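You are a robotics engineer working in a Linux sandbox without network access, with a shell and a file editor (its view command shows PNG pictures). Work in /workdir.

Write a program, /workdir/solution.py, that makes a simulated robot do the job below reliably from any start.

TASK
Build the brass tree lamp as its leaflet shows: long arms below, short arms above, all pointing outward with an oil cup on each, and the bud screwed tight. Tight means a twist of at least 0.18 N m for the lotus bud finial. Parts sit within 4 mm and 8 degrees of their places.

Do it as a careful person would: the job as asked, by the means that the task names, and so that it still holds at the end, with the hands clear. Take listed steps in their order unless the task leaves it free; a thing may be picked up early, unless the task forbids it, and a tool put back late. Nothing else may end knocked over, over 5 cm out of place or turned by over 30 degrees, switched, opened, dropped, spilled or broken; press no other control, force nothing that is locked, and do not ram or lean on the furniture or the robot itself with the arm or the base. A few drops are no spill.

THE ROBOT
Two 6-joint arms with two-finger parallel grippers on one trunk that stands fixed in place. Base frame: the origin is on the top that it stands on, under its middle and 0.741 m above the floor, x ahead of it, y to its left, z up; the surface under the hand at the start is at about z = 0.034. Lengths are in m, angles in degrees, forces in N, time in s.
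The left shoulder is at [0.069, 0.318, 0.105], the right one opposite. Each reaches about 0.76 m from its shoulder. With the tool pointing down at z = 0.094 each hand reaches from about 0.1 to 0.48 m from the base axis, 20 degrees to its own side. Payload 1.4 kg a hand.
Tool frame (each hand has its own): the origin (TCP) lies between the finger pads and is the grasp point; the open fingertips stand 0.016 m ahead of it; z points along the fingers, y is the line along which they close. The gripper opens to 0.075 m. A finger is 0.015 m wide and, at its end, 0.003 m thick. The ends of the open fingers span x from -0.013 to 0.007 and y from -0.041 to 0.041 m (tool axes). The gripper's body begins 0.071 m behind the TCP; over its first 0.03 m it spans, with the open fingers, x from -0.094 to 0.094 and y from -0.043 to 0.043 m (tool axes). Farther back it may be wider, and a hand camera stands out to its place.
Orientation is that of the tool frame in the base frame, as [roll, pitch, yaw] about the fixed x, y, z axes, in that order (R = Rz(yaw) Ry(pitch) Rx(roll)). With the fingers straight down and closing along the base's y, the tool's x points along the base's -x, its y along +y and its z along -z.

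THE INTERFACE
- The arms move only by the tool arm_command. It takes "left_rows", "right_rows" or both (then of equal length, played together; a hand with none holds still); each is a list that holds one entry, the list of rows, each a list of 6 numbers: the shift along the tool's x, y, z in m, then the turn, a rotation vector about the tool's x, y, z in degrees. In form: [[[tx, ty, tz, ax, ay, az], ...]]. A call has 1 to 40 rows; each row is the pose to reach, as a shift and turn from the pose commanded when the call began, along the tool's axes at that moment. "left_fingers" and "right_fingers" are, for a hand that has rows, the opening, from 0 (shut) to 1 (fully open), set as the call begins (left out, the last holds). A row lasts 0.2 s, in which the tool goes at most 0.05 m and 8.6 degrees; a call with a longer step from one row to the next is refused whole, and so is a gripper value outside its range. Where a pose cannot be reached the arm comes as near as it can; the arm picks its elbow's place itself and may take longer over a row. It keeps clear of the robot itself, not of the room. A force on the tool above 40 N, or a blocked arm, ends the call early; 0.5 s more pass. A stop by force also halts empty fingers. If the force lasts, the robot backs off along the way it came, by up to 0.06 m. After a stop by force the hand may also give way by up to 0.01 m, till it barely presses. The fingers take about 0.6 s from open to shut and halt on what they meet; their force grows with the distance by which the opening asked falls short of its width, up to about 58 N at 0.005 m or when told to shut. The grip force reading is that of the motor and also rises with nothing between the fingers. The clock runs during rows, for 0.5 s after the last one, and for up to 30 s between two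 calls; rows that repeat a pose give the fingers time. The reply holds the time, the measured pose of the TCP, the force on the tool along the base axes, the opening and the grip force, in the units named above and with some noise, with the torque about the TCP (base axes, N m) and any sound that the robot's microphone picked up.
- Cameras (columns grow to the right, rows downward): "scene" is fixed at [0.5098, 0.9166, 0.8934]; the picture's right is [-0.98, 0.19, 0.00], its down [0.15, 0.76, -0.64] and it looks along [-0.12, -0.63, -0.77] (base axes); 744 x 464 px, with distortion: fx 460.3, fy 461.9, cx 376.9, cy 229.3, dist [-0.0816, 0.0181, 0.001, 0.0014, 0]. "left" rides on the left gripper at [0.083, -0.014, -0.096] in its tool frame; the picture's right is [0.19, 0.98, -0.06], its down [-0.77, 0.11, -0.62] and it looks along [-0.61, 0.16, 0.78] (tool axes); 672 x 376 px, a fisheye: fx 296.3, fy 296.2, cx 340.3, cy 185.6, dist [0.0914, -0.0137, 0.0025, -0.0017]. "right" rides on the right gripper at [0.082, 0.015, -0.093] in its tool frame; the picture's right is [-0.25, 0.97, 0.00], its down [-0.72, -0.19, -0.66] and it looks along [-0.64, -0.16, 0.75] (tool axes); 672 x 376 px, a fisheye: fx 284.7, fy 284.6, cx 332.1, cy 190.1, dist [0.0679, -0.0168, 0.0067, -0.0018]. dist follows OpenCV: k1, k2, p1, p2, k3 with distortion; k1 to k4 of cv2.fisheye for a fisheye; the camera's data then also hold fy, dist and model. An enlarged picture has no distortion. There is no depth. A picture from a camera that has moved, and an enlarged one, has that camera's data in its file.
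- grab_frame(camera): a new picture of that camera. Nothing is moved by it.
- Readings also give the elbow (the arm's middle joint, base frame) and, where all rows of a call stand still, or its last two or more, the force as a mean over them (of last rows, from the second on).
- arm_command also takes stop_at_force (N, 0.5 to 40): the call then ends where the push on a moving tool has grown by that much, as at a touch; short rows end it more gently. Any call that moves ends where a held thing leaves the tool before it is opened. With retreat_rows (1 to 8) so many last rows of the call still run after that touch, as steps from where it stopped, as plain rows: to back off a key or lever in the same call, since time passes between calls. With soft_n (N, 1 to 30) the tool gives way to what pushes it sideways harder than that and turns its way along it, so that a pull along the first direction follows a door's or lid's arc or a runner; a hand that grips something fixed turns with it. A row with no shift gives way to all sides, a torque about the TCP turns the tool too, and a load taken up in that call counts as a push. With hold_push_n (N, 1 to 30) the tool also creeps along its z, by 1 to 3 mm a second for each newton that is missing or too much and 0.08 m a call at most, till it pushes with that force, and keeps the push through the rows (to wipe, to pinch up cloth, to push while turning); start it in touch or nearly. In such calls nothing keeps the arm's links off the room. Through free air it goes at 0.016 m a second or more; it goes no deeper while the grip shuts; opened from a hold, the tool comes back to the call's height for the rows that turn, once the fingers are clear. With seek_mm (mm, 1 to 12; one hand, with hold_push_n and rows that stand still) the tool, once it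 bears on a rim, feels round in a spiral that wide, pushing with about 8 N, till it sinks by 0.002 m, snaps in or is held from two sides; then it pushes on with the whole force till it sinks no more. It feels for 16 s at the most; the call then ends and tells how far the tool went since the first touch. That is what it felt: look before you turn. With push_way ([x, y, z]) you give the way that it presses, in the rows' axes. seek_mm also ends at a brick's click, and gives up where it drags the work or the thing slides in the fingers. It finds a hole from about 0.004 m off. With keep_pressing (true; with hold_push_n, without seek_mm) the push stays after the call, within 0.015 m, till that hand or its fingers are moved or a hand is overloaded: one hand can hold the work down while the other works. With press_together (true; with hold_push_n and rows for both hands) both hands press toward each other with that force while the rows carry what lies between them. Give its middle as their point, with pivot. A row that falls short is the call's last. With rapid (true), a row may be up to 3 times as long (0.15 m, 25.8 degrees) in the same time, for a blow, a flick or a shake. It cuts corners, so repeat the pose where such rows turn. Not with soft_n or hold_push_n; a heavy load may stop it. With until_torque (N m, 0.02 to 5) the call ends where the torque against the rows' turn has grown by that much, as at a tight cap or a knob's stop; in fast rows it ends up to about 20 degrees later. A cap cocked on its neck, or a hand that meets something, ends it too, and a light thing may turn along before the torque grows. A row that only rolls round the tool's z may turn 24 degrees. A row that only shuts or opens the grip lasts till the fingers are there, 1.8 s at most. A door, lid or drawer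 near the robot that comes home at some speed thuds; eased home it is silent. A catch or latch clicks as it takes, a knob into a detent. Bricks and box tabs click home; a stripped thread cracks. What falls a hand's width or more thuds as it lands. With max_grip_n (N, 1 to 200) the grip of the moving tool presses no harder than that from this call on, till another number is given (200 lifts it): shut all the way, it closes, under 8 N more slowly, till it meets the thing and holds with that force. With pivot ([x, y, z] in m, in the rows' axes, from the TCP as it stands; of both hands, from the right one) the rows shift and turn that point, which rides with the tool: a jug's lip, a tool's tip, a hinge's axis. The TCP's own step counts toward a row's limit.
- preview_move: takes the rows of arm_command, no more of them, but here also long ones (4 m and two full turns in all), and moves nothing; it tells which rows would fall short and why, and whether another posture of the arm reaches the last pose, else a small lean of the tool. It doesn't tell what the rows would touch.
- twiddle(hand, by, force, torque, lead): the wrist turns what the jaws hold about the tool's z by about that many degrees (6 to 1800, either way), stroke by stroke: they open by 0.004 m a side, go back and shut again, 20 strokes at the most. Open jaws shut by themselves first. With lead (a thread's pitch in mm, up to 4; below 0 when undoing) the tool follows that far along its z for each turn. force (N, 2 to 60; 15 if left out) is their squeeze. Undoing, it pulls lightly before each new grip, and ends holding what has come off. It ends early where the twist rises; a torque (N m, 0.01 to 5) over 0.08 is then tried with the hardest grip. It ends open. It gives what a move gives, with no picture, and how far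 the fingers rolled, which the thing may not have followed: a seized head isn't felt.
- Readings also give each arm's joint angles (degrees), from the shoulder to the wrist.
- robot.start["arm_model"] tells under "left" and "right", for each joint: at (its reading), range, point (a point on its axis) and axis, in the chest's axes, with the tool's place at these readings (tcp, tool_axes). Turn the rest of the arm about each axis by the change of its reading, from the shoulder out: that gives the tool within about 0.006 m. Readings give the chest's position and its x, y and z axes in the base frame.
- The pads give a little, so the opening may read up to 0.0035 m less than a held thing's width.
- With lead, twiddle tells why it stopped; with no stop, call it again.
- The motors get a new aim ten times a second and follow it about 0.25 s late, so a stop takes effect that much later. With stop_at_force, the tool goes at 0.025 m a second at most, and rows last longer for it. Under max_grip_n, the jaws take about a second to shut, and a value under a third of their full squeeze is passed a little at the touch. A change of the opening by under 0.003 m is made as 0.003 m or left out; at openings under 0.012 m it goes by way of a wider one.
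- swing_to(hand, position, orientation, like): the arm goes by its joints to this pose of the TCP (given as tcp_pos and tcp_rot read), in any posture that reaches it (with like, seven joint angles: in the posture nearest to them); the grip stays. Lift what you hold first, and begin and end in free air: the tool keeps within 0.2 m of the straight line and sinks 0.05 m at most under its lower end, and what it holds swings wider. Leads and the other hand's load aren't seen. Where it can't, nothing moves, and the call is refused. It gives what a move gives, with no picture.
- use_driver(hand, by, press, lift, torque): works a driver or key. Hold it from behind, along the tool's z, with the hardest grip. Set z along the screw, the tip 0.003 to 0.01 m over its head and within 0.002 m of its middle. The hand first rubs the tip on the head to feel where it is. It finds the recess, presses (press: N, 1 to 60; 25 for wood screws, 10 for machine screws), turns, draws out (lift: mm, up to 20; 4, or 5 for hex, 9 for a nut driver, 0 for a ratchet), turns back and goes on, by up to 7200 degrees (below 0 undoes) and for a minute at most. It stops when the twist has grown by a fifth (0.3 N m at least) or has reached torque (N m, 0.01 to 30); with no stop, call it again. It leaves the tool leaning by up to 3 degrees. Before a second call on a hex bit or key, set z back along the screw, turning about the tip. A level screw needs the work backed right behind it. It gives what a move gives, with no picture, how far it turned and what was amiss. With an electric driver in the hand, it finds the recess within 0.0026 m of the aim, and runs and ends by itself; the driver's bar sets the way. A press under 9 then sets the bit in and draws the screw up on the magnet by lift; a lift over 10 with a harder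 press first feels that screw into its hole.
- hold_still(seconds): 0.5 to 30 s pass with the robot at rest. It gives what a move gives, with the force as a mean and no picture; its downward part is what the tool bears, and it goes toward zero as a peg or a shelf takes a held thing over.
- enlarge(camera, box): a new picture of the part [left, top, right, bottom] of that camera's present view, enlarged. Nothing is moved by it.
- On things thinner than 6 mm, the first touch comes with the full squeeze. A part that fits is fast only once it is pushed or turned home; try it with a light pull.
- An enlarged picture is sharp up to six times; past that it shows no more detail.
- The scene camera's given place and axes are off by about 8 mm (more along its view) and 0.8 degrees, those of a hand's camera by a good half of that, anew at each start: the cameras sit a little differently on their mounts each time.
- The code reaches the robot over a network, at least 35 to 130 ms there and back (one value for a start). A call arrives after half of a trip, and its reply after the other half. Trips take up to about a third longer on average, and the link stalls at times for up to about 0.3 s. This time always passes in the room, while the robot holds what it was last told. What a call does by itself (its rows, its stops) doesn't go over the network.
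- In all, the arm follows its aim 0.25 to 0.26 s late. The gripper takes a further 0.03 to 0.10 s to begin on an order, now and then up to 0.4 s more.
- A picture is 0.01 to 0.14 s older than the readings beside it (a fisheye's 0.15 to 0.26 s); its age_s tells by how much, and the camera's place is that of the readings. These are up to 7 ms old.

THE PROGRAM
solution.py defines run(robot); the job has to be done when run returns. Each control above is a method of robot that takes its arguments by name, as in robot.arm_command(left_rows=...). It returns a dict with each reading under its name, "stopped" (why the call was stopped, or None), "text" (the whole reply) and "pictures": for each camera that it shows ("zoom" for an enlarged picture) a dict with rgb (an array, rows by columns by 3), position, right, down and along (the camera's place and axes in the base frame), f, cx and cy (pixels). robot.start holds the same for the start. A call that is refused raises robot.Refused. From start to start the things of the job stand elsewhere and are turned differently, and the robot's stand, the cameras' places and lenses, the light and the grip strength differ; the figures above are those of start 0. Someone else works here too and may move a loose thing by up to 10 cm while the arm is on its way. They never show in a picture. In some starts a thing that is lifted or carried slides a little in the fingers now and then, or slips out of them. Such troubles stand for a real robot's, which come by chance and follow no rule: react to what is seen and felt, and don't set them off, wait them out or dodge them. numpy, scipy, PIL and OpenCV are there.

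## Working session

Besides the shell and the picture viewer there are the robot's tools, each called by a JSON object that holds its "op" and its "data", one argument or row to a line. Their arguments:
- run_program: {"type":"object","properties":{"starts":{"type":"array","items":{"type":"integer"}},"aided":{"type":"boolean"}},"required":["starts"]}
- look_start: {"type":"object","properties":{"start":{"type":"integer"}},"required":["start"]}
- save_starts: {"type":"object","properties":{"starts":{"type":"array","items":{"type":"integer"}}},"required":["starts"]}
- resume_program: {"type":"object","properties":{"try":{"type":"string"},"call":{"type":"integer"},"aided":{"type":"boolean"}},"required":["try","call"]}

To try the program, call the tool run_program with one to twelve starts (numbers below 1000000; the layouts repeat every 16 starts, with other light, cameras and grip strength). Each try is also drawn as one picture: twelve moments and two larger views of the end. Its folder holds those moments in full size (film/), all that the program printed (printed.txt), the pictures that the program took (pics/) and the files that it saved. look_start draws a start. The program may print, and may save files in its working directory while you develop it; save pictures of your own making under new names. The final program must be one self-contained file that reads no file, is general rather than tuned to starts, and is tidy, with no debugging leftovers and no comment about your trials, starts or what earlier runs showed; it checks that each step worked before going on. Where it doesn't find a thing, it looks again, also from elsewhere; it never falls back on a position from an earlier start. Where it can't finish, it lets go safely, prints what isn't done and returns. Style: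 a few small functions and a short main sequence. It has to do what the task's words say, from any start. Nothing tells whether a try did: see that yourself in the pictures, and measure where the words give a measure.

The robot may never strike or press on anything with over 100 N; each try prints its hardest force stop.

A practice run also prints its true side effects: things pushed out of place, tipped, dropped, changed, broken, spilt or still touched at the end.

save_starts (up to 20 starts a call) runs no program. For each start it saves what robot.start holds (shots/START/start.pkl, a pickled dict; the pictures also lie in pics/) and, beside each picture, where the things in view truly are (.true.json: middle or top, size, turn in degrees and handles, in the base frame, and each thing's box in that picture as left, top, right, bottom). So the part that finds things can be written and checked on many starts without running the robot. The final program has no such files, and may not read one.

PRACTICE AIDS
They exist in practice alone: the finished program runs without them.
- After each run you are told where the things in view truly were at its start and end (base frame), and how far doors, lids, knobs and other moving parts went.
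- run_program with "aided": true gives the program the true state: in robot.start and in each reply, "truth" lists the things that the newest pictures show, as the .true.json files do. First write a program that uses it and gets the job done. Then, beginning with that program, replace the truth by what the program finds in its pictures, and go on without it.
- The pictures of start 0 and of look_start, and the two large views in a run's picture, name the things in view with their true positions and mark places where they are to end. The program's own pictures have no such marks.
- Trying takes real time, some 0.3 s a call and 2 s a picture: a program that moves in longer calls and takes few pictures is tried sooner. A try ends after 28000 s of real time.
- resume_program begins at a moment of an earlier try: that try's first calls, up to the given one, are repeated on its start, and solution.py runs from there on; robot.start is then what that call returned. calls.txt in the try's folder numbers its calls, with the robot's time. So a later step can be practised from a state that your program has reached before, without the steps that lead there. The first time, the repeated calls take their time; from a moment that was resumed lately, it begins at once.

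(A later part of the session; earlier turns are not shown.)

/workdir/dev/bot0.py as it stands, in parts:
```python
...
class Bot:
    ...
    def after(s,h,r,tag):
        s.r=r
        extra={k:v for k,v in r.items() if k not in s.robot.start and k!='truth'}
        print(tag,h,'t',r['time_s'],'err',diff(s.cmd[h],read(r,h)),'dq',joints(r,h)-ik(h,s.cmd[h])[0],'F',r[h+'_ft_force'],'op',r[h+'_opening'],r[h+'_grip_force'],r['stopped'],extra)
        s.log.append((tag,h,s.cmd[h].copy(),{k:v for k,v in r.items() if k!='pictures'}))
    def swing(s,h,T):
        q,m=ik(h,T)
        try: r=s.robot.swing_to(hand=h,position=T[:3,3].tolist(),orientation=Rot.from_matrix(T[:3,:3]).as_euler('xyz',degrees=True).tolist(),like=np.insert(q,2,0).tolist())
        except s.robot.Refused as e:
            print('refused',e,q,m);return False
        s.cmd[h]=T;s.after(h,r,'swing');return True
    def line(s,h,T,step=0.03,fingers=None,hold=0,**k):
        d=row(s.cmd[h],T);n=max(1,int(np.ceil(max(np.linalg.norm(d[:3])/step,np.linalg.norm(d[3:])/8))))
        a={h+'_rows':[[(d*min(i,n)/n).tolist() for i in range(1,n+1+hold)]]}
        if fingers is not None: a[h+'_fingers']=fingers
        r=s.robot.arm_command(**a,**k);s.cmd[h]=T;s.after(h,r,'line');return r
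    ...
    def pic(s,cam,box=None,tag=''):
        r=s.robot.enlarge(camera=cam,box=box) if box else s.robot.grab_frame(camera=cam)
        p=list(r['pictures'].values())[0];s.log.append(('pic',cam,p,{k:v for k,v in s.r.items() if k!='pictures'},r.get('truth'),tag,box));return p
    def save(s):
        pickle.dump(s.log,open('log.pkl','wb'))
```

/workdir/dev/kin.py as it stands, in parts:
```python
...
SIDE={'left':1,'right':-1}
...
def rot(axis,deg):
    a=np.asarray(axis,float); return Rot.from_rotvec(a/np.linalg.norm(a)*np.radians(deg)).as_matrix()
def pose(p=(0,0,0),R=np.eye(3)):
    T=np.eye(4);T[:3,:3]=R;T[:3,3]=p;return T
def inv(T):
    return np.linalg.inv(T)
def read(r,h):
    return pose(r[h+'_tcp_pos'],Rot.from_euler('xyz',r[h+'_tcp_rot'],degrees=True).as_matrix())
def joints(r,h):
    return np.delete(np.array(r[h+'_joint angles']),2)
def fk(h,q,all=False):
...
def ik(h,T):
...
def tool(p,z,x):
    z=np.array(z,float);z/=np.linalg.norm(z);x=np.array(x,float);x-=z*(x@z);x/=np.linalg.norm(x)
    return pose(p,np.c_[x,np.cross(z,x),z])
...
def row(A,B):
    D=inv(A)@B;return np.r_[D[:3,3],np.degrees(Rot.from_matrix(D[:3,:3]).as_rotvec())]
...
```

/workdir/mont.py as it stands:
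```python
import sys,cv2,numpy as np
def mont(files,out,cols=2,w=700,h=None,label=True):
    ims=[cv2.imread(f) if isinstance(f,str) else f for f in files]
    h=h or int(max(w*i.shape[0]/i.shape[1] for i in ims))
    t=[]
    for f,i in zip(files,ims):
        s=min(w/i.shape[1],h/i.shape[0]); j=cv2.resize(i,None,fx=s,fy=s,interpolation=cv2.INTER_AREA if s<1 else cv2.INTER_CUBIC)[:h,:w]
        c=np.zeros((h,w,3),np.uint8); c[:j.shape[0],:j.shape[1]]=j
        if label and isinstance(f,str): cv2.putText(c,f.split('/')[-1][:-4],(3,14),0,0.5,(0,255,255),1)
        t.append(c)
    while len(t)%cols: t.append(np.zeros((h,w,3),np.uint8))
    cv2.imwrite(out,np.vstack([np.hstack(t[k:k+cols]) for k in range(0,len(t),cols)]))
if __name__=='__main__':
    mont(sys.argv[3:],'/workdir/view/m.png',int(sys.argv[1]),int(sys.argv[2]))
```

View /workdir/view/m.png

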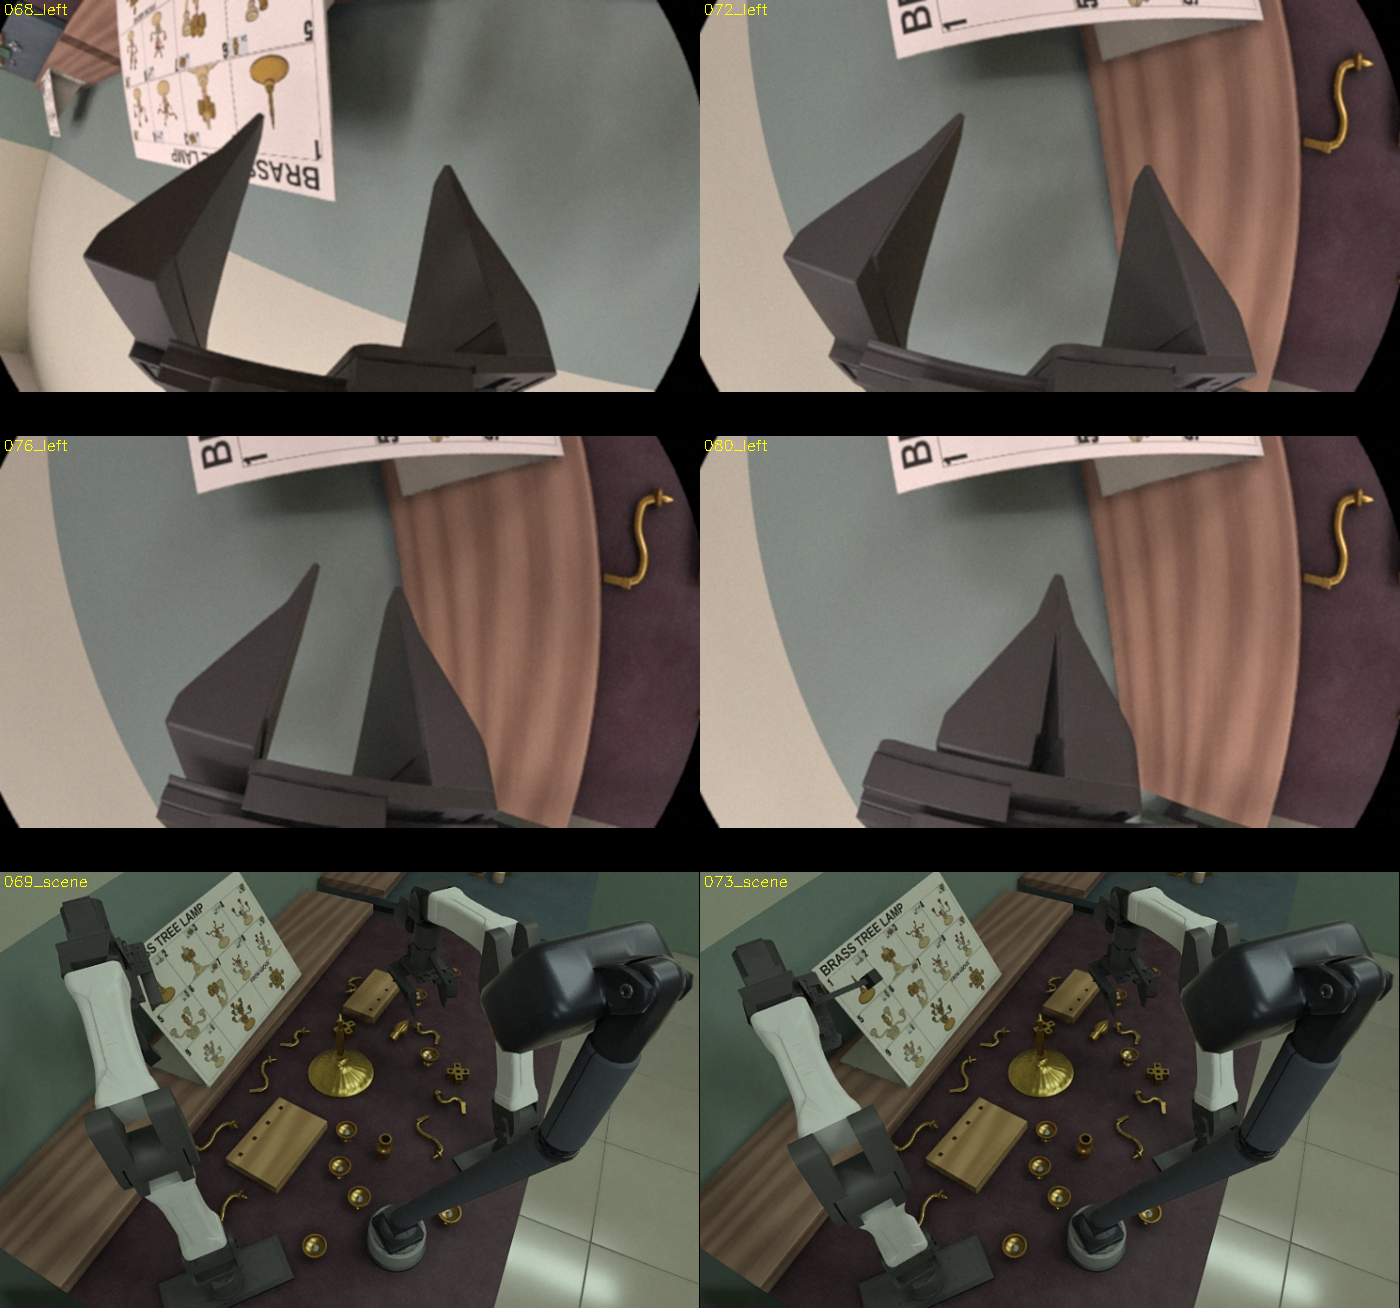

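```bash
cd /workdir; cat >> dev/bot0.py <<'E'
def campose(p):
    R=np.c_[p['right'],p['down'],p['along']];U,_,V=np.linalg.svd(R);return pose(p['position'],U@V)
def project(p,P):
    C=campose(p);X=(np.atleast_2d(P)-C[:3,3])@C[:3,:3]
    m=p.get('model')
    if m=='fisheye':
        r=np.hypot(X[:,0],X[:,1])+1e-12;t=np.arctan2(r,X[:,2]);k=p['dist'];u=X[:,:2]*(t*(1+k[0]*t**2+k[1]*t**4+k[2]*t**6+k[3]*t**8)/r)[:,None]
    else:
        u=X[:,:2]/X[:,2:]
        if m:
            k=p['dist'];x,y=u.T;r2=x*x+y*y;g=1+k[0]*r2+k[1]*r2*r2+k[4]*r2**3
            u=np.c_[x*g+2*k[2]*x*y+k[3]*(r2+2*x*x),y*g+k[2]*(r2+2*y*y)+2*k[3]*x*y]
    return u*[p['f'],p.get('fy',p['f'])]+[p['cx'],p['cy']]
def mount(robot,h):
    return inv(read(robot.start,h))@campose(robot.start['pictures'][h])
def curpic(b,cam):
    p=dict(b.robot.start['pictures'][cam])
    if cam!='scene':
        C=read(b.r,cam)@mount(b.robot,cam);p.update(position=C[:3,3],right=C[:3,0],down=C[:3,1],along=C[:3,2])
    return p
def zoom(b,cam,P,rad,tag=''):
    p=curpic(b,cam);u=project(p,P)[0];w=max(rad*p['f']/np.linalg.norm(P-p['position']),20);H,W=p['rgb'].shape[:2]
    box=[int(max(0,u[0]-w)),int(max(0,u[1]-w)),int(min(W,u[0]+w)),int(min(H,u[1]+w))]
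    try: return b.pic(cam,box,tag)
    except b.robot.Refused as e: print('zoom refused',box,e)
def viewpose(robot,h,eye,target,near=None):
    M=inv(mount(robot,h));best=None
    for a in range(0,360,10):
      for ex in (-20,0,20):
       for ey in (-25,0,25):
        T=tool(eye,np.array(target)-eye,[0.01,0.02,1])@pose(R=rot([0,0,1],a)@rot([1,0,0],ex-12)@rot([0,1,0],ey))@M
        q,m=ik(h,T);c=-min(m,10)+0.05*(abs(ex+20)+abs(ey))+(0 if near is None else 0.01*np.abs(q-near).max())
        if m>2 and (best is None or c<best[0]): best=(c,T)
    return best and best[1]
E
cat > solution.py <<'E'
import sys; sys.path.insert(0,'/workdir/dev')
from bot0 import *
def run(robot):
    b=Bot(robot);t0=time.time()
    b.swing('left',tool([0.40,0.3,0.35],[1,0,-1],[0,0,-1]))
    b.swing('right',tool([0.40,-0.3,0.35],[1,0,-1],[0,0,-1]))
    P=np.array([0.40,0.13,0.36])
    T=viewpose(robot,'right',np.array([0.3,-0.17,0.40]),P-[0.04,0,-0.02]);print(T,ik('right',T))
    b.swing('right',T)
    z=[1,-0.3,-0.3]
    T0=tool(P,z,[0,0,-1])
    for a,op in [(0,1),(45,1),(90,1),(90,0),(0,0),(-45,0),(-90,0),(-90,1)]:
        T=T0@pose(R=rot([0,0,1],a));print(ik('left',T))
        b.line('left',T,fingers=op,hold=3)
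        zoom(b,'right',(T@[0,0,-0.09,1])[:3],0.16);zoom(b,'right',(T@[0,0,-0.025,1])[:3],0.055)
    b.pic('scene')
    b.save()
E
```

```text
(no output)
```

{"op": "run_program", "data": {
  "starts": [12],
  "aided": true
}}

```text
start 12: the program ran to its end; ended at 26 s after 28 calls; force stops 0; side effects: none; picture: runs/005_start12/film.png
truly, at the start (base frame, m): lamp foot middle [0.364, -0.12, 0.081], turned -91.0 degrees; large cross middle [0.202, -0.001, 0.002], turned 71.0 degrees; long lamp arm middle [0.332, 0.089, -0.001], turned 124.0 degrees; oil cup middle [0.255, -0.293, 0.007], turned 46.0 degrees; long lamp arm middle [0.271, 0.218, -0.001], turned 16.0 degrees; oil cup middle [0.25, 0.068, 0.007], turned 64.0 degrees; long lamp arm middle [0.349, 0.017, -0.001], turned 17.0 degrees; oil cup middle [0.025, 0.152, 0.007], turned -152.0 degrees; long lamp arm middle [0.519, -0.079, -0.001], turned 115.0 degrees; oil cup middle [0.129, 0.064, 0.007], turned -118.0 degrees; small cross middle [0.153, -0.153, 0.002], turned -99.0 degrees; short lamp arm middle [0.227, -0.107, 0.0], turned 155.0 degrees; oil cup middle [0.329, -0.304, 0.007], turned 108.0 degrees; short lamp arm middle [0.303, -0.387, 0.0], turned 112.0 degrees; oil cup middle [0.488, -0.198, 0.007], turned 150.0 degrees; short lamp arm middle [0.178, -0.424, 0.0], turned 47.0 degrees
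truly, at the end (base frame, m): lamp foot middle [0.364, -0.12, 0.081], turned -91.0 degrees; large cross middle [0.202, -0.001, 0.002], turned 71.0 degrees; long lamp arm middle [0.332, 0.089, -0.001], turned 124.0 degrees; oil cup middle [0.255, -0.293, 0.007], turned 46.0 degrees; long lamp arm middle [0.271, 0.218, -0.001], turned 16.0 degrees; oil cup middle [0.25, 0.068, 0.007], turned 64.0 degrees; long lamp arm middle [0.349, 0.017, -0.001], turned 17.0 degrees; oil cup middle [0.025, 0.152, 0.007], turned -152.0 degrees; long lamp arm middle [0.519, -0.079, -0.001], turned 115.0 degrees; oil cup middle [0.129, 0.064, 0.007], turned -118.0 degrees; small cross middle [0.153, -0.153, 0.002], turned -99.0 degrees; short lamp arm middle [0.227, -0.107, 0.0], turned 155.0 degrees; oil cup middle [0.329, -0.304, 0.007], turned 108.0 degrees; short lamp arm middle [0.303, -0.387, 0.0], turned 112.0 degrees; oil cup middle [0.488, -0.198, 0.007], turned 150.0 degrees; short lamp arm middle [0.178, -0.424, 0.0], turned 47.0 degrees
0.0, -110.0]}
(array([ 40.02, -17.34,  97.51,  27.2 , 112.36, -38.21]), array(60.8))
line left t 8.9 err [-0.8  -0.1  -1.6   0.02  0.5  -0.1 ] dq [-0.02  0.04 -0.11  0.6  -0.26  0.31] F [1.4, -1.3, 0.6] op 0.075 0.0 None {'left_mean force': [0.57, -0.39, 0.88], 'right_mean force': [0.87, 0.42, 0.42], "left joints allow a turn about the tool's z of": [80.0, -160.0]}
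(array([ 43.65, -19.99, 106.33,  21.53, 115.82, -82.01]), array(35.99))
line left t 11.6 err [-0.1  -0.8  -1.4  -0.09  0.41  0.1 ] dq [ 0.05  0.19 -0.23  0.37  0.08  0.41] F [0.4, -0.6, 1.2] op 0.075 0.0 None {'left_mean force': [0.53, -0.24, 0.47], 'right_mean force': [0.89, 0.07, 0.17], "left joints allow a turn about the tool's z of": [30.0, -200.0]}
(array([ 43.65, -19.99, 106.33,  21.53, 115.82, -82.01]), array(35.99))
line left t 13.8 err [ 0.    0.4  -1.2  -0.05  0.19  0.1 ] dq [-0.05 -0.01  0.07  0.07 -0.12  0.21] F [0.6, 0.1, -0.3] op 0.0 37.7 None {'left_mean force': [0.25, -0.24, 0.28], 'right_mean force': [1.04, 0.14, 0.53], "left joints allow a turn about the tool's z of": [30.0, -200.0]}
(array([ 32.72, -17.74,  94.89,  29.49, 105.38,   4.53]), array(58.51))
line left t 17.7 err [ 1.    0.2   1.4   0.22 -0.41  0.35] dq [ 0.18  0.14 -0.09 -0.29  0.62 -0.23] F [0.4, -0.9, 1.5] op 0.0 37.4 None {'left_mean force': [0.38, -0.37, 0.56], 'right_mean force': [1.1, 0.45, 0.16], "left joints allow a turn about the tool's z of": [120.0, -110.0]}
(array([ 25.36, -20.99, 100.15,  27.05,  98.32,  47.41]), array(60.95))
line left t 20.4 err [ 0.5   0.7  -2.1   0.47  0.39  0.27] dq [ 0.04  0.19 -0.15  0.55  0.28 -0.11] F [-0.2, -0.7, 0.8] op 0.0 37.5 None {'left_mean force': [0.42, -0.26, 0.7], 'right_mean force': [1.1, 0.03, 0.5], "left joints allow a turn about the tool's z of": [170.0, -70.0]}
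(array([ 22.32, -25.47, 109.99,  21.58,  95.4 ,  91.56]), array(26.44))
line left t 23.2 err [ 0.4   0.3  -1.9   0.58  0.52  0.  ] dq [-0.02  0.27 -0.39  0.72 -0.   -0.36] F [0.9, -0.4, 0.0] op 0.0 38.1 None {'left_mean force': [-0.09, -0.12, -0.1], 'right_mean force': [0.96, -0.02, 0.44], "left joints allow a turn about the tool's z of": [210.0, -20.0]}
(array([ 22.32, -25.47, 109.99,  21.58,  95.4 ,  91.56]), array(26.44))
line left t 25.4 err [ 0.1   0.6  -2.1   0.24  0.1   0.1 ] dq [-0.12 -0.13  0.31 -0.08  0.1  -0.26] F [0.6, -0.4, 1.2] op 0.075 0.1 None {'left_mean force': [0.42, -0.33, 0.78], 'right_mean force': [0.69, 0.18, 0.21], "left joints allow a turn about the tool's z of": [210.0, -20.0]}
```

```bash
cd /workdir; cat > /tmp/a.py <<'E'
import sys; sys.path[:0]=['/workdir/dev','/workdir']
from bot0 import *
import cv2
from mont import mont
L=[l for l in pickle.load(open('runs/005_start12/log.pkl','rb')) if l[0]=='pic']
out=[]
for k in [0,1,4,5,8,13]:
    l=L[k];p=l[2];im=np.clip(255*(p['rgb'][:,:,::-1]/255.)**0.6,0,255).astype(np.uint8).copy();T=read(l[3],'left')
    ax=0 if k in(0,1,8) else 1
    st=0.01 if k%2 else 0.05
    for a in np.arange(-0.15,0.11,st):
        for z in np.arange(-0.25,0.03,st):
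            P=np.zeros(3);P[ax]=a;P[2]=z;u=project(p,T[:3,:3]@P+T[:3,3])[0]
            cv2.circle(im,tuple(int(v) for v in u),3 if abs(a)+abs(z)<1e-6 else 1,(0,0,255),-1)
    out.append(im)
mont(out,'view/m.png',3,600)
E
python3 /tmp/a.py
```

```text
(no output)
```

View /workdir/view/m.png

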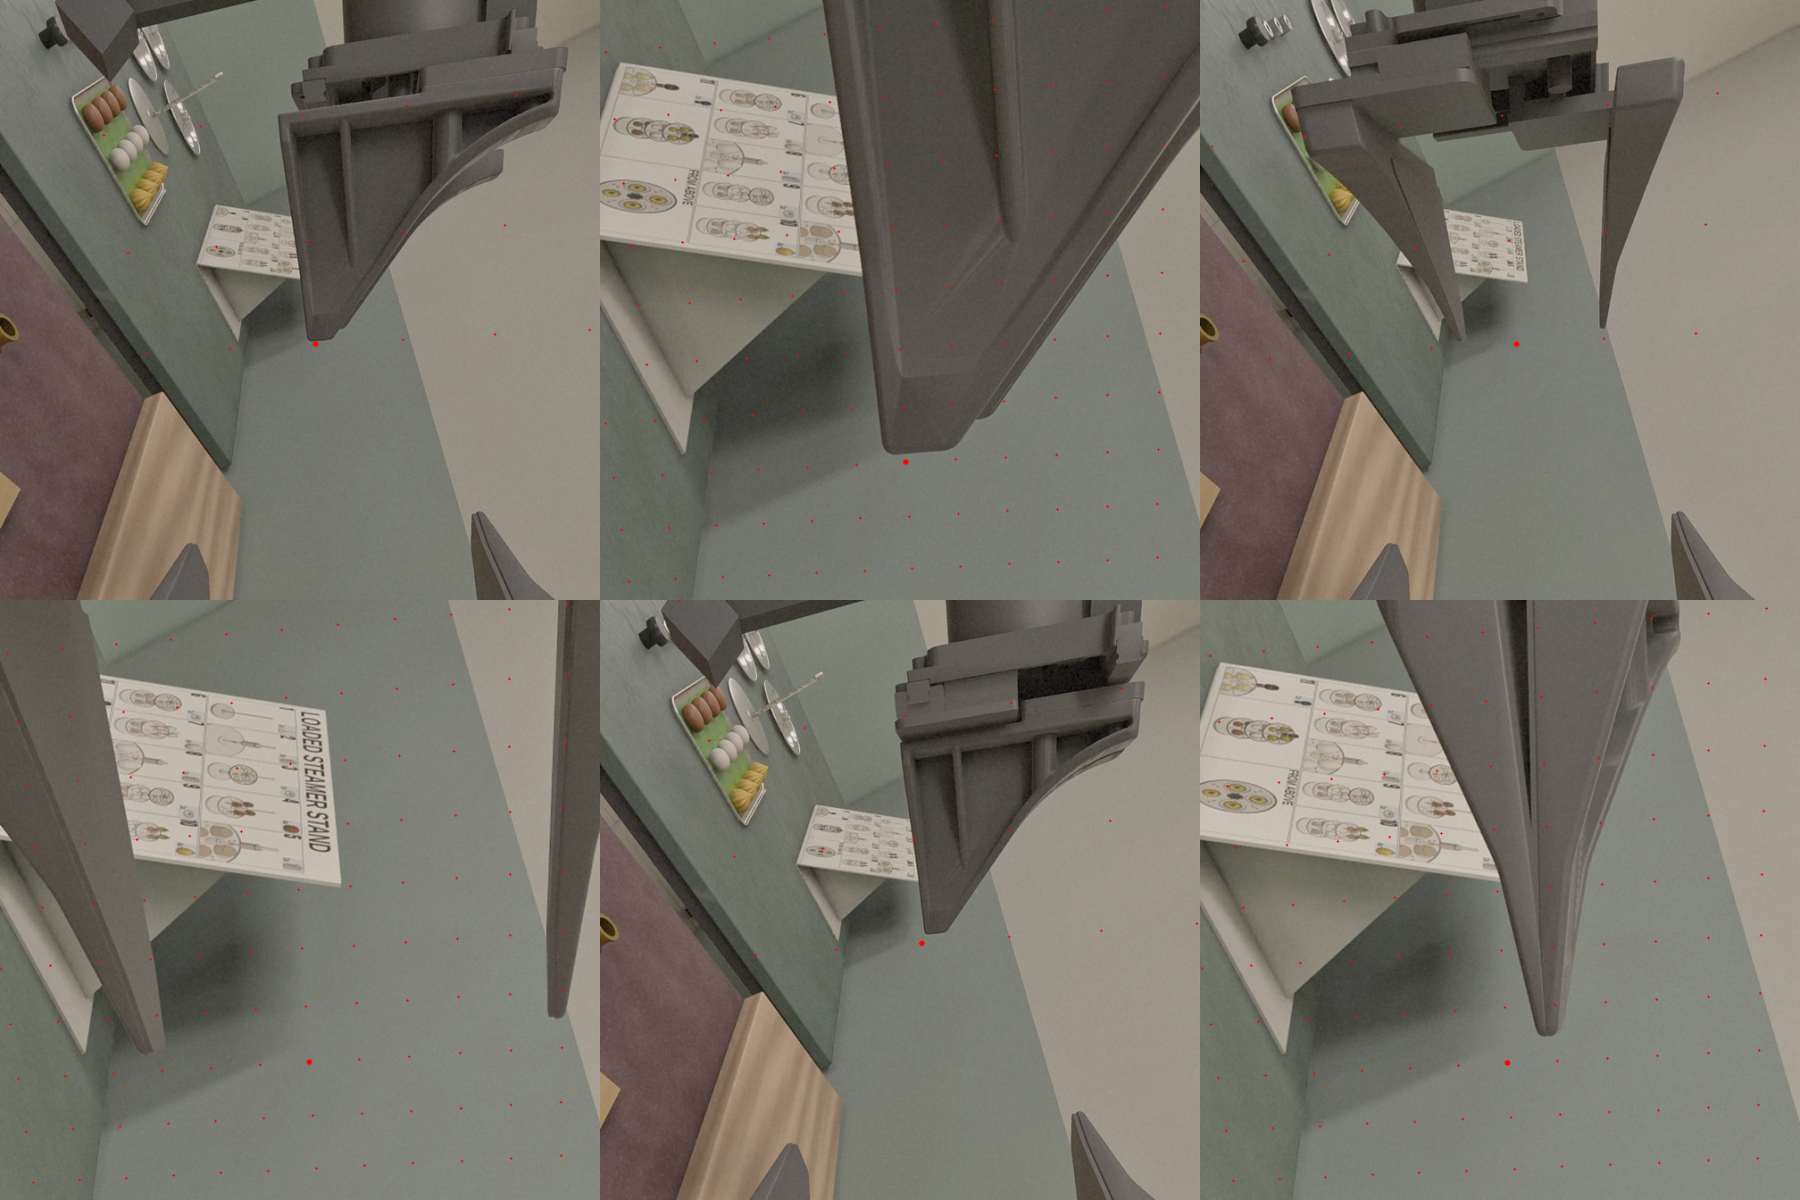

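```bash
cd /workdir; cat >> dev/bot0.py <<'E'
def seg(a,b,r,n): return [list(p)+[r] for p in np.linspace(a,b,n)]
SPH={1:seg([0,0,0.06],[0,0,0.264],0.05,5),2:seg([0.06,0,0.06],[0.245,0,0.06],0.04,5),3:[[0.074,0,0.06,0.04]],
     6:seg([-0.044,0,-0.18],[-0.044,0,-0.11],0.036,3)+[[x,y,-0.08,0.03] for x in(-0.075,-0.015) for y in(-0.045,0,0.045)]+seg([0,0,-0.12],[0.09,0,-0.105],0.03,3)+[[-0.015,y,-0.035,0.025] for y in(-0.045,0.045)]+[[0,y,0.005,0.012] for y in(-0.04,0.04)]}
def spheres(h,q):
    F=fk(h,q,True);return np.vstack([np.c_[np.array(v)[:,:3]@F[k][:3,:3].T+F[k][:3,3],np.array(v)[:,3]] for k,v in SPH.items()])
def jmove(b,h,q):
    q0=ik(h,b.cmd[h])[0];n=1
    while True:
        Ts=[fk(h,q0+(q-q0)*i/n) for i in range(n+1)];d=np.array([row(A,B) for A,B in zip(Ts,Ts[1:])])
        if np.linalg.norm(d[:,:3],axis=1).max()<0.048 and np.linalg.norm(d[:,3:],axis=1).max()<8.3:break
        n+=1
    for k in range(1,n+1,18):
        part=Ts[k:k+18];r=b.robot.arm_command(**{h+'_rows':[[row(b.cmd[h],T).tolist() for T in part+part[-1:]*2]]});b.cmd[h]=part[-1];b.after(h,r,'jm')
E
cat > solution.py <<'E'
import sys; sys.path.insert(0,'/workdir/dev')
from bot0 import *
from scipy.spatial import ConvexHull
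def run(robot):
    b=Bot(robot);t0=time.time();rng=np.random.default_rng(0)
    tr=robot.start['truth'];foot=np.array(tr[0]['centre']);b.log.append(('start',robot.start))
    eq=ConvexHull([t['centre'][:2] for t in tr]+[[-.3,.6],[-.3,-.5],[0.1,0.6],[0.1,-0.35]]).equations
    def ok(h,q):
        S=spheres(h,q);o='left' if h=='right' else 'right';O=spheres(o,joints(b.r,o))
        if (S[:,2]-S[:,3]).min()<0.07: return False
        if ((np.hypot(*(S[:,:2]-foot[:2]).T)<S[:,3]+0.04)&(S[:,2]-S[:,3]<0.22)).any(): return False
        if (S[:,:2]@eq[:,:2].T+eq[:,2]+S[:,3:]).max()>0.06: return False
        if ((np.abs(S[:,1])<0.09+S[:,3])&(S[:,0]<0.08+S[:,3])).any(): return False
        return (np.linalg.norm(S[:,None,:3]-O[None,:,:3],axis=2)-S[:,3:]-O[:,3]).min()>0.04
    park={h:np.array([-10,-45,105,70,90,0.]) for h in SIDE}
    for h in SIDE:
        q=joints(b.r,h);q[1]-=25;jmove(b,h,q);b.swing(h,fk(h,park[h]))
    b.pic('scene')
    for t in tr: zoom(b,'scene',np.array(t['centre']),0.11)
    for h in SIDE:
        q0=park[h];n=0
        for _ in range(200000):
            q=rng.uniform([-70,-40,30,-10,30,-115],[80,70,150,85,150,115]);C=fk(h,q)@mount(robot,h)
            if C[2,2]>-0.6 or C[2,3]>0.42: continue
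            g=C[:3,3]-C[:3,2]*C[2,3]/C[2,2]
            if min(np.linalg.norm(g-t['centre']) for t in tr)>0.12 or not ok(h,q): continue
            if not all(ok(h,q0+(q-q0)*t) for t in np.linspace(0.05,1,20)) or not all(ok(h,park[h]+(q-park[h])*t) for t in np.linspace(0.05,1,20)): continue
            jmove(b,h,q);q0=q;n+=1
            b.pic(h);b.pic(h,[150,0,522,372])
            if n>=36: break
        jmove(b,h,park[h])
    b.save();print(time.time()-t0)
E
```

```text
(no output)
```

{"op": "run_program", "data": {
  "starts": [12,4,9],
  "aided": true
}}

```text
start 12: the program ran to its end; ended at 260 s after 257 calls; force stops 0; side effects: none; picture: runs/006_start12/film.png
truly, at the start (base frame, m): lamp foot middle [0.364, -0.12, 0.081], turned -91.0 degrees; large cross middle [0.202, -0.001, 0.002], turned 71.0 degrees; long lamp arm middle [0.332, 0.089, -0.001], turned 124.0 degrees; oil cup middle [0.255, -0.293, 0.007], turned 46.0 degrees; long lamp arm middle [0.271, 0.218, -0.001], turned 16.0 degrees; oil cup middle [0.25, 0.068, 0.007], turned 64.0 degrees; long lamp arm middle [0.349, 0.017, -0.001], turned 17.0 degrees; oil cup middle [0.025, 0.152, 0.007], turned -152.0 degrees; long lamp arm middle [0.519, -0.079, -0.001], turned 115.0 degrees; oil cup middle [0.129, 0.064, 0.007], turned -118.0 degrees; small cross middle [0.153, -0.153, 0.002], turned -99.0 degrees; short lamp arm middle [0.227, -0.107, 0.0], turned 155.0 degrees; oil cup middle [0.329, -0.304, 0.007], turned 108.0 degrees; short lamp arm middle [0.303, -0.387, 0.0], turned 112.0 degrees; oil cup middle [0.488, -0.198, 0.007], turned 150.0 degrees; short lamp arm middle [0.178, -0.424, 0.0], turned 47.0 degrees
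truly, at the end (base frame, m): lamp foot middle [0.364, -0.12, 0.081], turned -91.0 degrees; large cross middle [0.202, -0.001, 0.002], turned 71.0 degrees; long lamp arm middle [0.332, 0.089, -0.001], turned 124.0 degrees; oil cup middle [0.255, -0.293, 0.007], turned 46.0 degrees; long lamp arm middle [0.271, 0.218, -0.001], turned 16.0 degrees; oil cup middle [0.25, 0.068, 0.007], turned 64.0 degrees; long lamp arm middle [0.349, 0.017, -0.001], turned 17.0 degrees; oil cup middle [0.025, 0.152, 0.007], turned -152.0 degrees; long lamp arm middle [0.519, -0.079, -0.001], turned 115.0 degrees; oil cup middle [0.129, 0.064, 0.007], turned -118.0 degrees; small cross middle [0.153, -0.153, 0.002], turned -99.0 degrees; short lamp arm middle [0.227, -0.107, 0.0], turned 155.0 degrees; oil cup middle [0.329, -0.304, 0.007], turned 108.0 degrees; short lamp arm middle [0.303, -0.387, 0.0], turned 112.0 degrees; oil cup middle [0.488, -0.198, 0.007], turned 150.0 degrees; short lamp arm middle [0.178, -0.424, 0.0], turned 47.0 degrees
.5  -80.48] F [-0.1, -0.1, -1.1] op 0.075 0.0 None {'right hand out of reach, approached as far as the arm can': "row 1 (row 1: the arm would meet the robot's body; short by 0.014 m and 6.0 degrees)", "right joints allow a turn about the tool's z of": [0.0, 0.0]}
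jm right t 253.4 err [  82.18 -111.18  -17.65   45.39   22.12 -157.85] dq [  47.25   -6.63   12.58   11.63   75.79 -139.23] F [0.0, -0.4, 0.0] op 0.075 0.0 None {'right hand out of reach, approached as far as the arm can': "row 1 (row 1: the arm would meet the robot's body; short by 0.017 m and 8.0 degrees)", "right joints allow a turn about the tool's z of": [0.0, 0.0]}
jm right t 254.6 err [  8.48  21.71 -18.56 -31.71  10.46  54.24] dq [ 12.19 -10.06  12.54  -0.46   8.58 -51.86] F [-2.1, 1.5, 0.6] op 0.075 0.0 None {'right hand out of reach, approached as far as the arm can': 'row 1 (row 1: joint 6 at its end (1 is at the shoulder); short by 0.008 m and 5.0 degrees)', "right joints allow a turn about the tool's z of": [0.0, 0.0]}
jm right t 255.6 err [ -0.65  24.01 -27.95 -28.29  11.52  48.82] dq [ 11.94 -10.21  12.62  -1.     4.88 -46.7 ] F [-1.1, 1.1, 1.2] op 0.075 0.1 None {'right hand out of reach, approached as far as the arm can': 'row 1 (row 1: joint 6 at its end (1 is at the shoulder); short by 0.009 m and 6.0 degrees)', "right joints allow a turn about the tool's z of": [0.0, 0.0]}
jm right t 256.7 err [-112.58   51.      7.68  -48.01   36.09  123.27] dq [ 52.13 -47.26  42.66  10.03  16.49 -87.66] F [0.1, -0.5, -0.3] op 0.075 0.1 None {'right hand out of reach, approached as far as the arm can': "row 1 (row 1: the arm would meet the robot's body; short by 0.004 m and 5.0 degrees)", "right joints allow a turn about the tool's z of": [0.0, 0.0]}
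jm right t 257.9 err [-18.09   6.32  -7.24 -49.41  18.45 108.08] dq [ 36.19 -24.72  26.01   7.37  23.34 -81.76] F [-1.2, 0.7, -0.6] op 0.075 0.1 None {'right hand out of reach, approached as far as the arm can': 'row 1 (row 1: joint 4, 6 at its end (1 is at the shoulder); short by 0.013 m and 2.0 degrees)', "right joints allow a turn about the tool's z of": [10.0, 0.0]}
jm right t 260.0 err [  0.2  115.25 -98.77 -91.83  34.94 132.42] dq [ 70.2  21.5  12.4  17.5  22.4 -90.1] F [0.5, -0.6, -0.6] op 0.075 0.0 None {'right hand out of reach, approached as far as the arm can': 'row 6 (row 6: joint 4 at its end (1 is at the shoulder); short by 0.014 m and 8.0 degrees)', "right joints allow a turn about the tool's z of": [230.0, 0.0]}
206.25508451461792

start 4: the program ran to its end; ended at 300 s after 256 calls; force stops 0; side effects: none; picture: runs/006_start4/film.png
truly, at the start (base frame, m): lamp foot middle [0.304, 0.093, 0.089], turned -100.0 degrees; large cross middle [0.324, -0.034, 0.002], turned -67.0 degrees; long lamp arm middle [0.338, 0.197, -0.001], turned -169.0 degrees; oil cup middle [0.214, 0.495, 0.007], turned 126.0 degrees; long lamp arm middle [0.207, 0.177, -0.001], turned -73.0 degrees; oil cup middle [0.113, 0.061, 0.007], turned -30.0 degrees; long lamp arm middle [0.529, 0.215, -0.001], turned 11.0 degrees; oil cup middle [0.563, 0.289, 0.007], turned -138.0 degrees; long lamp arm middle [0.205, 0.348, -0.001], turned 12.0 degrees; oil cup middle [0.219, 0.39, 0.007], turned 13.0 degrees; small cross middle [0.5, 0.5, 0.002], turned 10.0 degrees; short lamp arm middle [0.404, -0.334, -0.001], turned 123.0 degrees; oil cup middle [0.508, 0.06, 0.007], turned 9.0 degrees; short lamp arm middle [0.443, -0.125, 0.028], turned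 3.0 degrees; oil cup middle [0.278, -0.23, 0.007], turned -9.0 degrees; short lamp arm middle [0.306, -0.117, -0.001], turned 1.0 degrees
truly, at the end (base frame, m): lamp foot middle [0.293, 0.092, 0.089], turned -100.0 degrees; large cross middle [0.324, -0.034, 0.002], turned -67.0 degrees; long lamp arm middle [0.338, 0.197, -0.001], turned -169.0 degrees; oil cup middle [0.214, 0.495, 0.007], turned 126.0 degrees; long lamp arm middle [0.207, 0.177, -0.001], turned -73.0 degrees; oil cup middle [0.113, 0.061, 0.007], turned -30.0 degrees; long lamp arm middle [0.529, 0.215, -0.001], turned 11.0 degrees; oil cup middle [0.563, 0.289, 0.007], turned -138.0 degrees; long lamp arm middle [0.205, 0.348, -0.001], turned 12.0 degrees; oil cup middle [0.219, 0.39, 0.007], turned 13.0 degrees; small cross middle [0.5, 0.5, 0.002], turned 10.0 degrees; short lamp arm middle [0.404, -0.334, -0.001], turned 123.0 degrees; oil cup middle [0.508, 0.06, 0.007], turned 9.0 degrees; short lamp arm middle [0.443, -0.125, 0.028], turned 3.0 degrees; oil cup middle [0.278, -0.23, 0.007], turned -9.0 degrees; short lamp arm middle [0.306, -0.117, -0.001], turned 1.0 degrees
left_mean force': [-0.13, -0.31, 0.51], 'right_mean force': [-0.65, 0.3, -0.96], "right joints allow a turn about the tool's z of": [30.0, -210.0]}
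jm right t 276.9 err [ 22.84 -22.17  33.16   2.94  -2.2   -4.63] dq [-4.3  -1.27 -3.6   1.46 -0.97  1.54] F [-1.0, -0.8, 0.4] op 0.0749 0.0 None {'left_mean force': [-0.06, -0.41, 0.94], 'right_mean force': [-0.88, -0.35, -0.84], "right joints allow a turn about the tool's z of": [20.0, -220.0]}
jm right t 279.4 err [ 13.36 -20.92  24.09   2.83  -2.51  -4.6 ] dq [-4.7  -0.84 -2.94  0.79 -2.56  0.79] F [0.7, -0.2, -0.2] op 0.0749 0.1 None {'left_mean force': [0.24, 0.0, 0.77], 'right_mean force': [0.07, -0.12, -0.16], "right joints allow a turn about the tool's z of": [0.0, -240.0]}
jm right t 283.4 err [28.85 -9.12 31.15  3.22 -2.61 -5.03] dq [-4.45 -0.64 -6.69  3.29 -0.47  0.53] F [0.0, 0.9, 0.1] op 0.0749 0.0 None {'left_mean force': [-0.07, -0.04, 0.42], 'right_mean force': [-0.69, -0.2, 0.02], "right joints allow a turn about the tool's z of": [60.0, -180.0]}
jm right t 286.1 err [ 11.72 -14.15  19.04   2.7   -2.05  -4.93] dq [-5.1  -0.29 -2.96  0.99 -2.68  0.52] F [1.4, -1.0, 0.8] op 0.0749 0.0 None {'left_mean force': [-0.04, 0.06, 0.76], 'right_mean force': [0.64, -0.25, 0.57], "right joints allow a turn about the tool's z of": [70.0, -180.0]}
jm right t 288.7 err [12.7  -0.66 13.18  3.35 -2.72 -4.7 ] dq [-4.82 -0.77 -3.07 -0.13 -1.7  -0.18] F [0.3, -0.5, 0.3] op 0.0749 0.0 None {'left_mean force': [-0.3, 0.03, 0.33], 'right_mean force': [0.43, 0.38, 0.29], "right joints allow a turn about the tool's z of": [60.0, -150.0]}
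jm right t 293.7 err [  5.43 -17.53  17.57   3.32  -2.31  -4.86] dq [-4.5  -0.72 -3.78  1.35 -1.83  0.85] F [-0.7, -0.2, -1.3] op 0.0749 0.0 None {'left_mean force': [0.24, -0.09, 0.57], 'right_mean force': [-0.9, -0.32, -1.02], "right joints allow a turn about the tool's z of": [230.0, -20.0]}
jm right t 296.9 err [ 15.84 -13.79  24.69   2.96  -2.7   -4.54] dq [-4.29 -0.68 -5.3   2.23 -1.48  0.34] F [1.0, 0.5, 0.2] op 0.0749 0.1 None {'left_mean force': [-0.11, -0.15, 0.42], 'right_mean force': [-0.52, 0.02, 0.13], "right joints allow a turn about the tool's z of": [160.0, -80.0]}
jm right t 300.4 err [ -4.1  -11.75   9.03   3.02  -2.23  -4.74] dq [-10.3  -0.1  -1.6   0.4  -6.4  -0.8] F [0.5, 1.1, 0.3] op 0.0749 0.1 None {'left_mean force': [0.04, -0.25, 0.2], 'right_mean force': [0.19, 0.01, 0.07], "right joints allow a turn about the tool's z of": [150.0, -150.0]}
219.3632197380066

start 9: the program ran to its end; ended at 171 s after 137 calls; force stops 0; side effects: none; picture: runs/006_start9/film.png
truly, at the start (base frame, m): lamp foot middle [0.38, 0.18, 0.08], turned -124.0 degrees; large cross middle [0.37, 0.352, 0.003], turned -83.0 degrees; long lamp arm middle [0.594, 0.393, 0.0], turned 16.0 degrees; oil cup middle [0.549, 0.105, 0.008], turned -135.0 degrees; long lamp arm middle [0.445, 0.52, 0.0], turned 162.0 degrees; oil cup middle [0.32, 0.41, 0.008], turned -20.0 degrees; long lamp arm middle [0.748, 0.326, 0.0], turned -54.0 degrees; oil cup middle [0.615, 0.529, 0.008], turned 43.0 degrees; long lamp arm middle [0.673, 0.182, 0.0], turned -169.0 degrees; oil cup middle [0.438, 0.275, 0.008], turned 124.0 degrees; small cross middle [0.27, 0.092, 0.003], turned -173.0 degrees; short lamp arm middle [0.096, -0.157, 0.001], turned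 -6.0 degrees; oil cup middle [0.284, 0.277, 0.008], turned 62.0 degrees; short lamp arm middle [0.463, -0.042, 0.001], turned -16.0 degrees; oil cup middle [0.051, 0.143, 0.008], turned -137.0 degrees; short lamp arm middle [0.34, -0.121, 0.001], turned 40.0 degrees
truly, at the end (base frame, m): lamp foot middle [0.38, 0.18, 0.08], turned -124.0 degrees; large cross middle [0.37, 0.352, 0.003], turned -83.0 degrees; long lamp arm middle [0.594, 0.393, 0.0], turned 16.0 degrees; oil cup middle [0.549, 0.105, 0.008], turned -135.0 degrees; long lamp arm middle [0.445, 0.52, 0.0], turned 162.0 degrees; oil cup middle [0.32, 0.41, 0.008], turned -20.0 degrees; long lamp arm middle [0.748, 0.326, 0.0], turned -54.0 degrees; oil cup middle [0.615, 0.529, 0.008], turned 43.0 degrees; long lamp arm middle [0.673, 0.182, 0.0], turned -169.0 degrees; oil cup middle [0.438, 0.275, 0.008], turned 124.0 degrees; small cross middle [0.27, 0.092, 0.003], turned -173.0 degrees; short lamp arm middle [0.096, -0.157, 0.001], turned -6.0 degrees; oil cup middle [0.284, 0.277, 0.008], turned 62.0 degrees; short lamp arm middle [0.463, -0.042, 0.001], turned -16.0 degrees; oil cup middle [0.051, 0.143, 0.008], turned -137.0 degrees; short lamp arm middle [0.34, -0.121, 0.001], turned 40.0 degrees
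 -0.23  0.13 -0.3   0.62 -0.03] F [0.3, -0.5, -0.2] op 0.075 0.1 None {'left_mean force': [0.06, 0.0, 0.4], 'right_mean force': [0.22, -0.24, 0.7], "left joints allow a turn about the tool's z of": [230.0, -30.0]}
jm left t 119.3 err [-1.16 -0.6  -1.71  0.59 -0.45 -0.43] dq [ 0.38 -0.14  0.2  -0.3   0.64 -0.13] F [-0.8, -0.5, -1.1] op 0.075 0.1 None {'left_mean force': [-0.76, -0.16, -0.55], 'right_mean force': [-0.18, 0.18, 0.13], "left joints allow a turn about the tool's z of": [230.0, -10.0]}
jm left t 122.5 err [-1.95 -0.72  0.75 -0.09  0.3  -0.02] dq [ 0.14 -0.06  0.02  0.03 -0.15  0.34] F [-0.6, 0.8, -0.6] op 0.075 0.1 None {'left_mean force': [-1.14, 1.11, -0.69], 'right_mean force': [0.25, -0.07, 0.2], "left joints allow a turn about the tool's z of": [70.0, -30.0]}
jm left t 126.4 err [ 1.91  2.49 -1.48  0.67 -0.22 -0.07] dq [-0.17  0.59 -0.81  0.12  0.28 -0.6 ] F [-0.3, -0.5, 0.0] op 0.075 0.1 None {'left_mean force': [-1.45, -0.06, -0.72], 'right_mean force': [0.04, 0.12, -0.06], "left joints allow a turn about the tool's z of": [10.0, -20.0]}
jm left t 129.5 err [-0.55  1.01 -2.82  0.16  0.5   0.17] dq [-0.15  0.22  0.27 -0.37  0.4   0.1 ] F [-0.1, 0.3, -1.5] op 0.075 0.0 None {'left_mean force': [-0.09, 0.17, -0.45], 'right_mean force': [0.39, 0.42, 0.05], "left joints allow a turn about the tool's z of": [180.0, -70.0]}
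jm left t 132.9 err [ 0.98 -1.36  1.2  -0.   -0.11  0.27] dq [ 0.18 -0.1  -0.19 -0.06 -0.1   0.44] F [-1.7, -0.5, -0.4] op 0.075 0.0 None {'left_mean force': [-1.24, -0.33, -0.72], 'right_mean force': [0.25, -0.11, 0.35], "left joints allow a turn about the tool's z of": [110.0, -130.0]}
jm left t 135.8 err [-0.96  0.22 -1.33  0.33  0.15 -0.51] dq [ 0.07  0.26 -0.09  0.22  0.54 -0.46] F [0.4, 1.0, 0.4] op 0.075 0.1 None {'left_mean force': [0.28, 1.18, 0.27], 'right_mean force': [0.22, -0.25, 0.35], "left joints allow a turn about the tool's z of": [140.0, -110.0]}
jm left t 139.8 err [-1.5  -0.65 -2.67  0.01  0.31 -0.12] dq [-0.  -0.3  0.5  0.1 -0.1 -0.1] F [0.8, 0.4, -0.1] op 0.075 0.0 None {'left_mean force': [0.07, 0.11, -0.2], 'right_mean force': [0.06, 0.12, 0.4], "left joints allow a turn about the tool's z of": [150.0, -150.0]}
jm right t 171.0 err [-0.4  -0.45 -0.07  0.27  0.05 -0.39] dq [-0.4  0.  -0.   0.1 -0.1  0.2] F [0.8, 0.1, 0.6] op 0.075 0.1 None {'left_mean force': [0.01, 0.74, -0.2], 'right_mean force': [0.4, 0.24, 0.24], "right joints allow a turn about the tool's z of": [150.0, -150.0]}
160.0738615989685
```

```bash
cd /workdir; ls -la --time-style=full-iso runs/*/printed.txt runs/*/solution.py | tail -14; df -h /workdir | tail -1; du -sh runs; which gcc cc clang g++; pip list 2>/dev/null | head -40
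```

```text
-rw-r--r-- 1 agent agent  9245 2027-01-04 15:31:55.597177389 +0000 runs/003_start0/printed.txt
-rw-r--r-- 1 agent agent  1519 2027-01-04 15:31:47.891167217 +0000 runs/003_start0/solution.py
-rw-r--r-- 1 agent agent 14265 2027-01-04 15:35:08.925185544 +0000 runs/004_start10/printed.txt
-rw-r--r-- 1 agent agent   963 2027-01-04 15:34:28.905411523 +0000 runs/004_start10/solution.py
-rw-r--r-- 1 agent agent  3445 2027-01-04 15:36:07.825188028 +0000 runs/005_start12/printed.txt
-rw-r--r-- 1 agent agent   737 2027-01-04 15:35:47.793012828 +0000 runs/005_start12/solution.py
-rw-r--r-- 1 agent agent 28770 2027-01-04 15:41:01.997200436 +0000 runs/006_start12/printed.txt
-rw-r--r-- 1 agent agent  1797 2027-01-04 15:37:34.905824511 +0000 runs/006_start12/solution.py
-rw-r--r-- 1 agent agent 27371 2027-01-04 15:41:16.605201052 +0000 runs/006_start4/printed.txt
-rw-r--r-- 1 agent agent  1797 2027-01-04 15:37:36.533552815 +0000 runs/006_start4/solution.py
-rw-r--r-- 1 agent agent 13285 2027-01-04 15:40:17.289198550 +0000 runs/006_start9/printed.txt
-rw-r--r-- 1 agent agent  1797 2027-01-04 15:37:36.522692288 +0000 runs/006_start9/solution.py
/dev/vda        252G  2.1G   80G   3% /
702M	runswhich: no gcc in (/usr/local/sbin:/usr/local/bin:/usr/sbin:/usr/bin:/sbin:/bin)
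which: no cc in (/usr/local/sbin:/usr/local/bin:/usr/sbin:/usr/bin:/sbin:/bin)
which: no clang in (/usr/local/sbin:/usr/local/bin:/usr/sbin:/usr/bin:/sbin:/bin)
which: no g++ in (/usr/local/sbin:/usr/local/bin:/usr/sbin:/usr/bin:/sbin:/bin)
```

```bash
cd /workdir; for s in 12 4 9; do grep -m2 -n -i "out of reach\|refus" runs/006_start$s/printed.txt | sed "s/err.*hand out of reach//" | cut -c1-250; done
cat > dev/sfm.py <<'E'
import sys; sys.path[:0]=['/workdir/dev','/workdir']
from bot0 import *
import cv2
def feats(p):
    g=cv2.GaussianBlur(p['rgb'].astype(np.float32).mean(2),(0,0),0.8);l=np.log(g+8);l-=cv2.GaussianBlur(l,(0,0),25)
    im=np.clip(128+l*700,0,255).astype(np.uint8)
    c=cv2.GaussianBlur(p['rgb'].astype(np.float32),(0,0),2)
    m=((c[...,0]>1.1*c[...,1])&(c[...,2]>0.82*c[...,1])).astype(np.uint8);m=cv2.erode(m,np.ones((9,9)))
    k,d=cv2.SIFT_create(2500,contrastThreshold=0.01).detectAndCompute(im,m)
    return np.array([x.pt for x in k]),d,im*m
if __name__=='__main__':
    L=pickle.load(open('runs/006_start12/log.pkl','rb'));P=[l for l in L if l[0]=='pic']
    from mont import mont
    Z=[l for l in P if l[6]]
    mont([Z[k][2]['rgb'][:,:,::-1] for k in(1,17,20)]+[np.dstack([feats(Z[k][2])[2]]*3) for k in (1,17,20)],'view/m.png',3,500)
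E
python3 dev/sfm.py
```

```text
9:jm left t 22.5 , approached as far as the arm can': "row 7 (row 7: the arm would meet the robot's body; short by 0.005 m and 1.0 degrees)", "left joints allow a turn about the tool's z of": [60.0, 0.0]}
14:jm left t 36.3 , approached as far as the arm can': "row 12 (row 12: the arm would meet the robot's body; short by 0.007 m and 4.0 degrees)", "left joints allow a turn about the tool's z of": [90.0, -110.0]}
27:jm left t 84.6 , approached as far as the arm can': "row 7 (row 7: the arm would meet the robot's body; short by 0.007 m and 10.0 degrees)", "left joints allow a turn about the tool's z of": [40.0, 0.0]}
53:jm right t 171.7 , approached as far as the arm can': "row 9 (row 9: the arm would meet the robot's body; short by 0.014 m and 6.0 degrees)", "right joints allow a turn about the tool's z of": [0.0, -60.0]}
```

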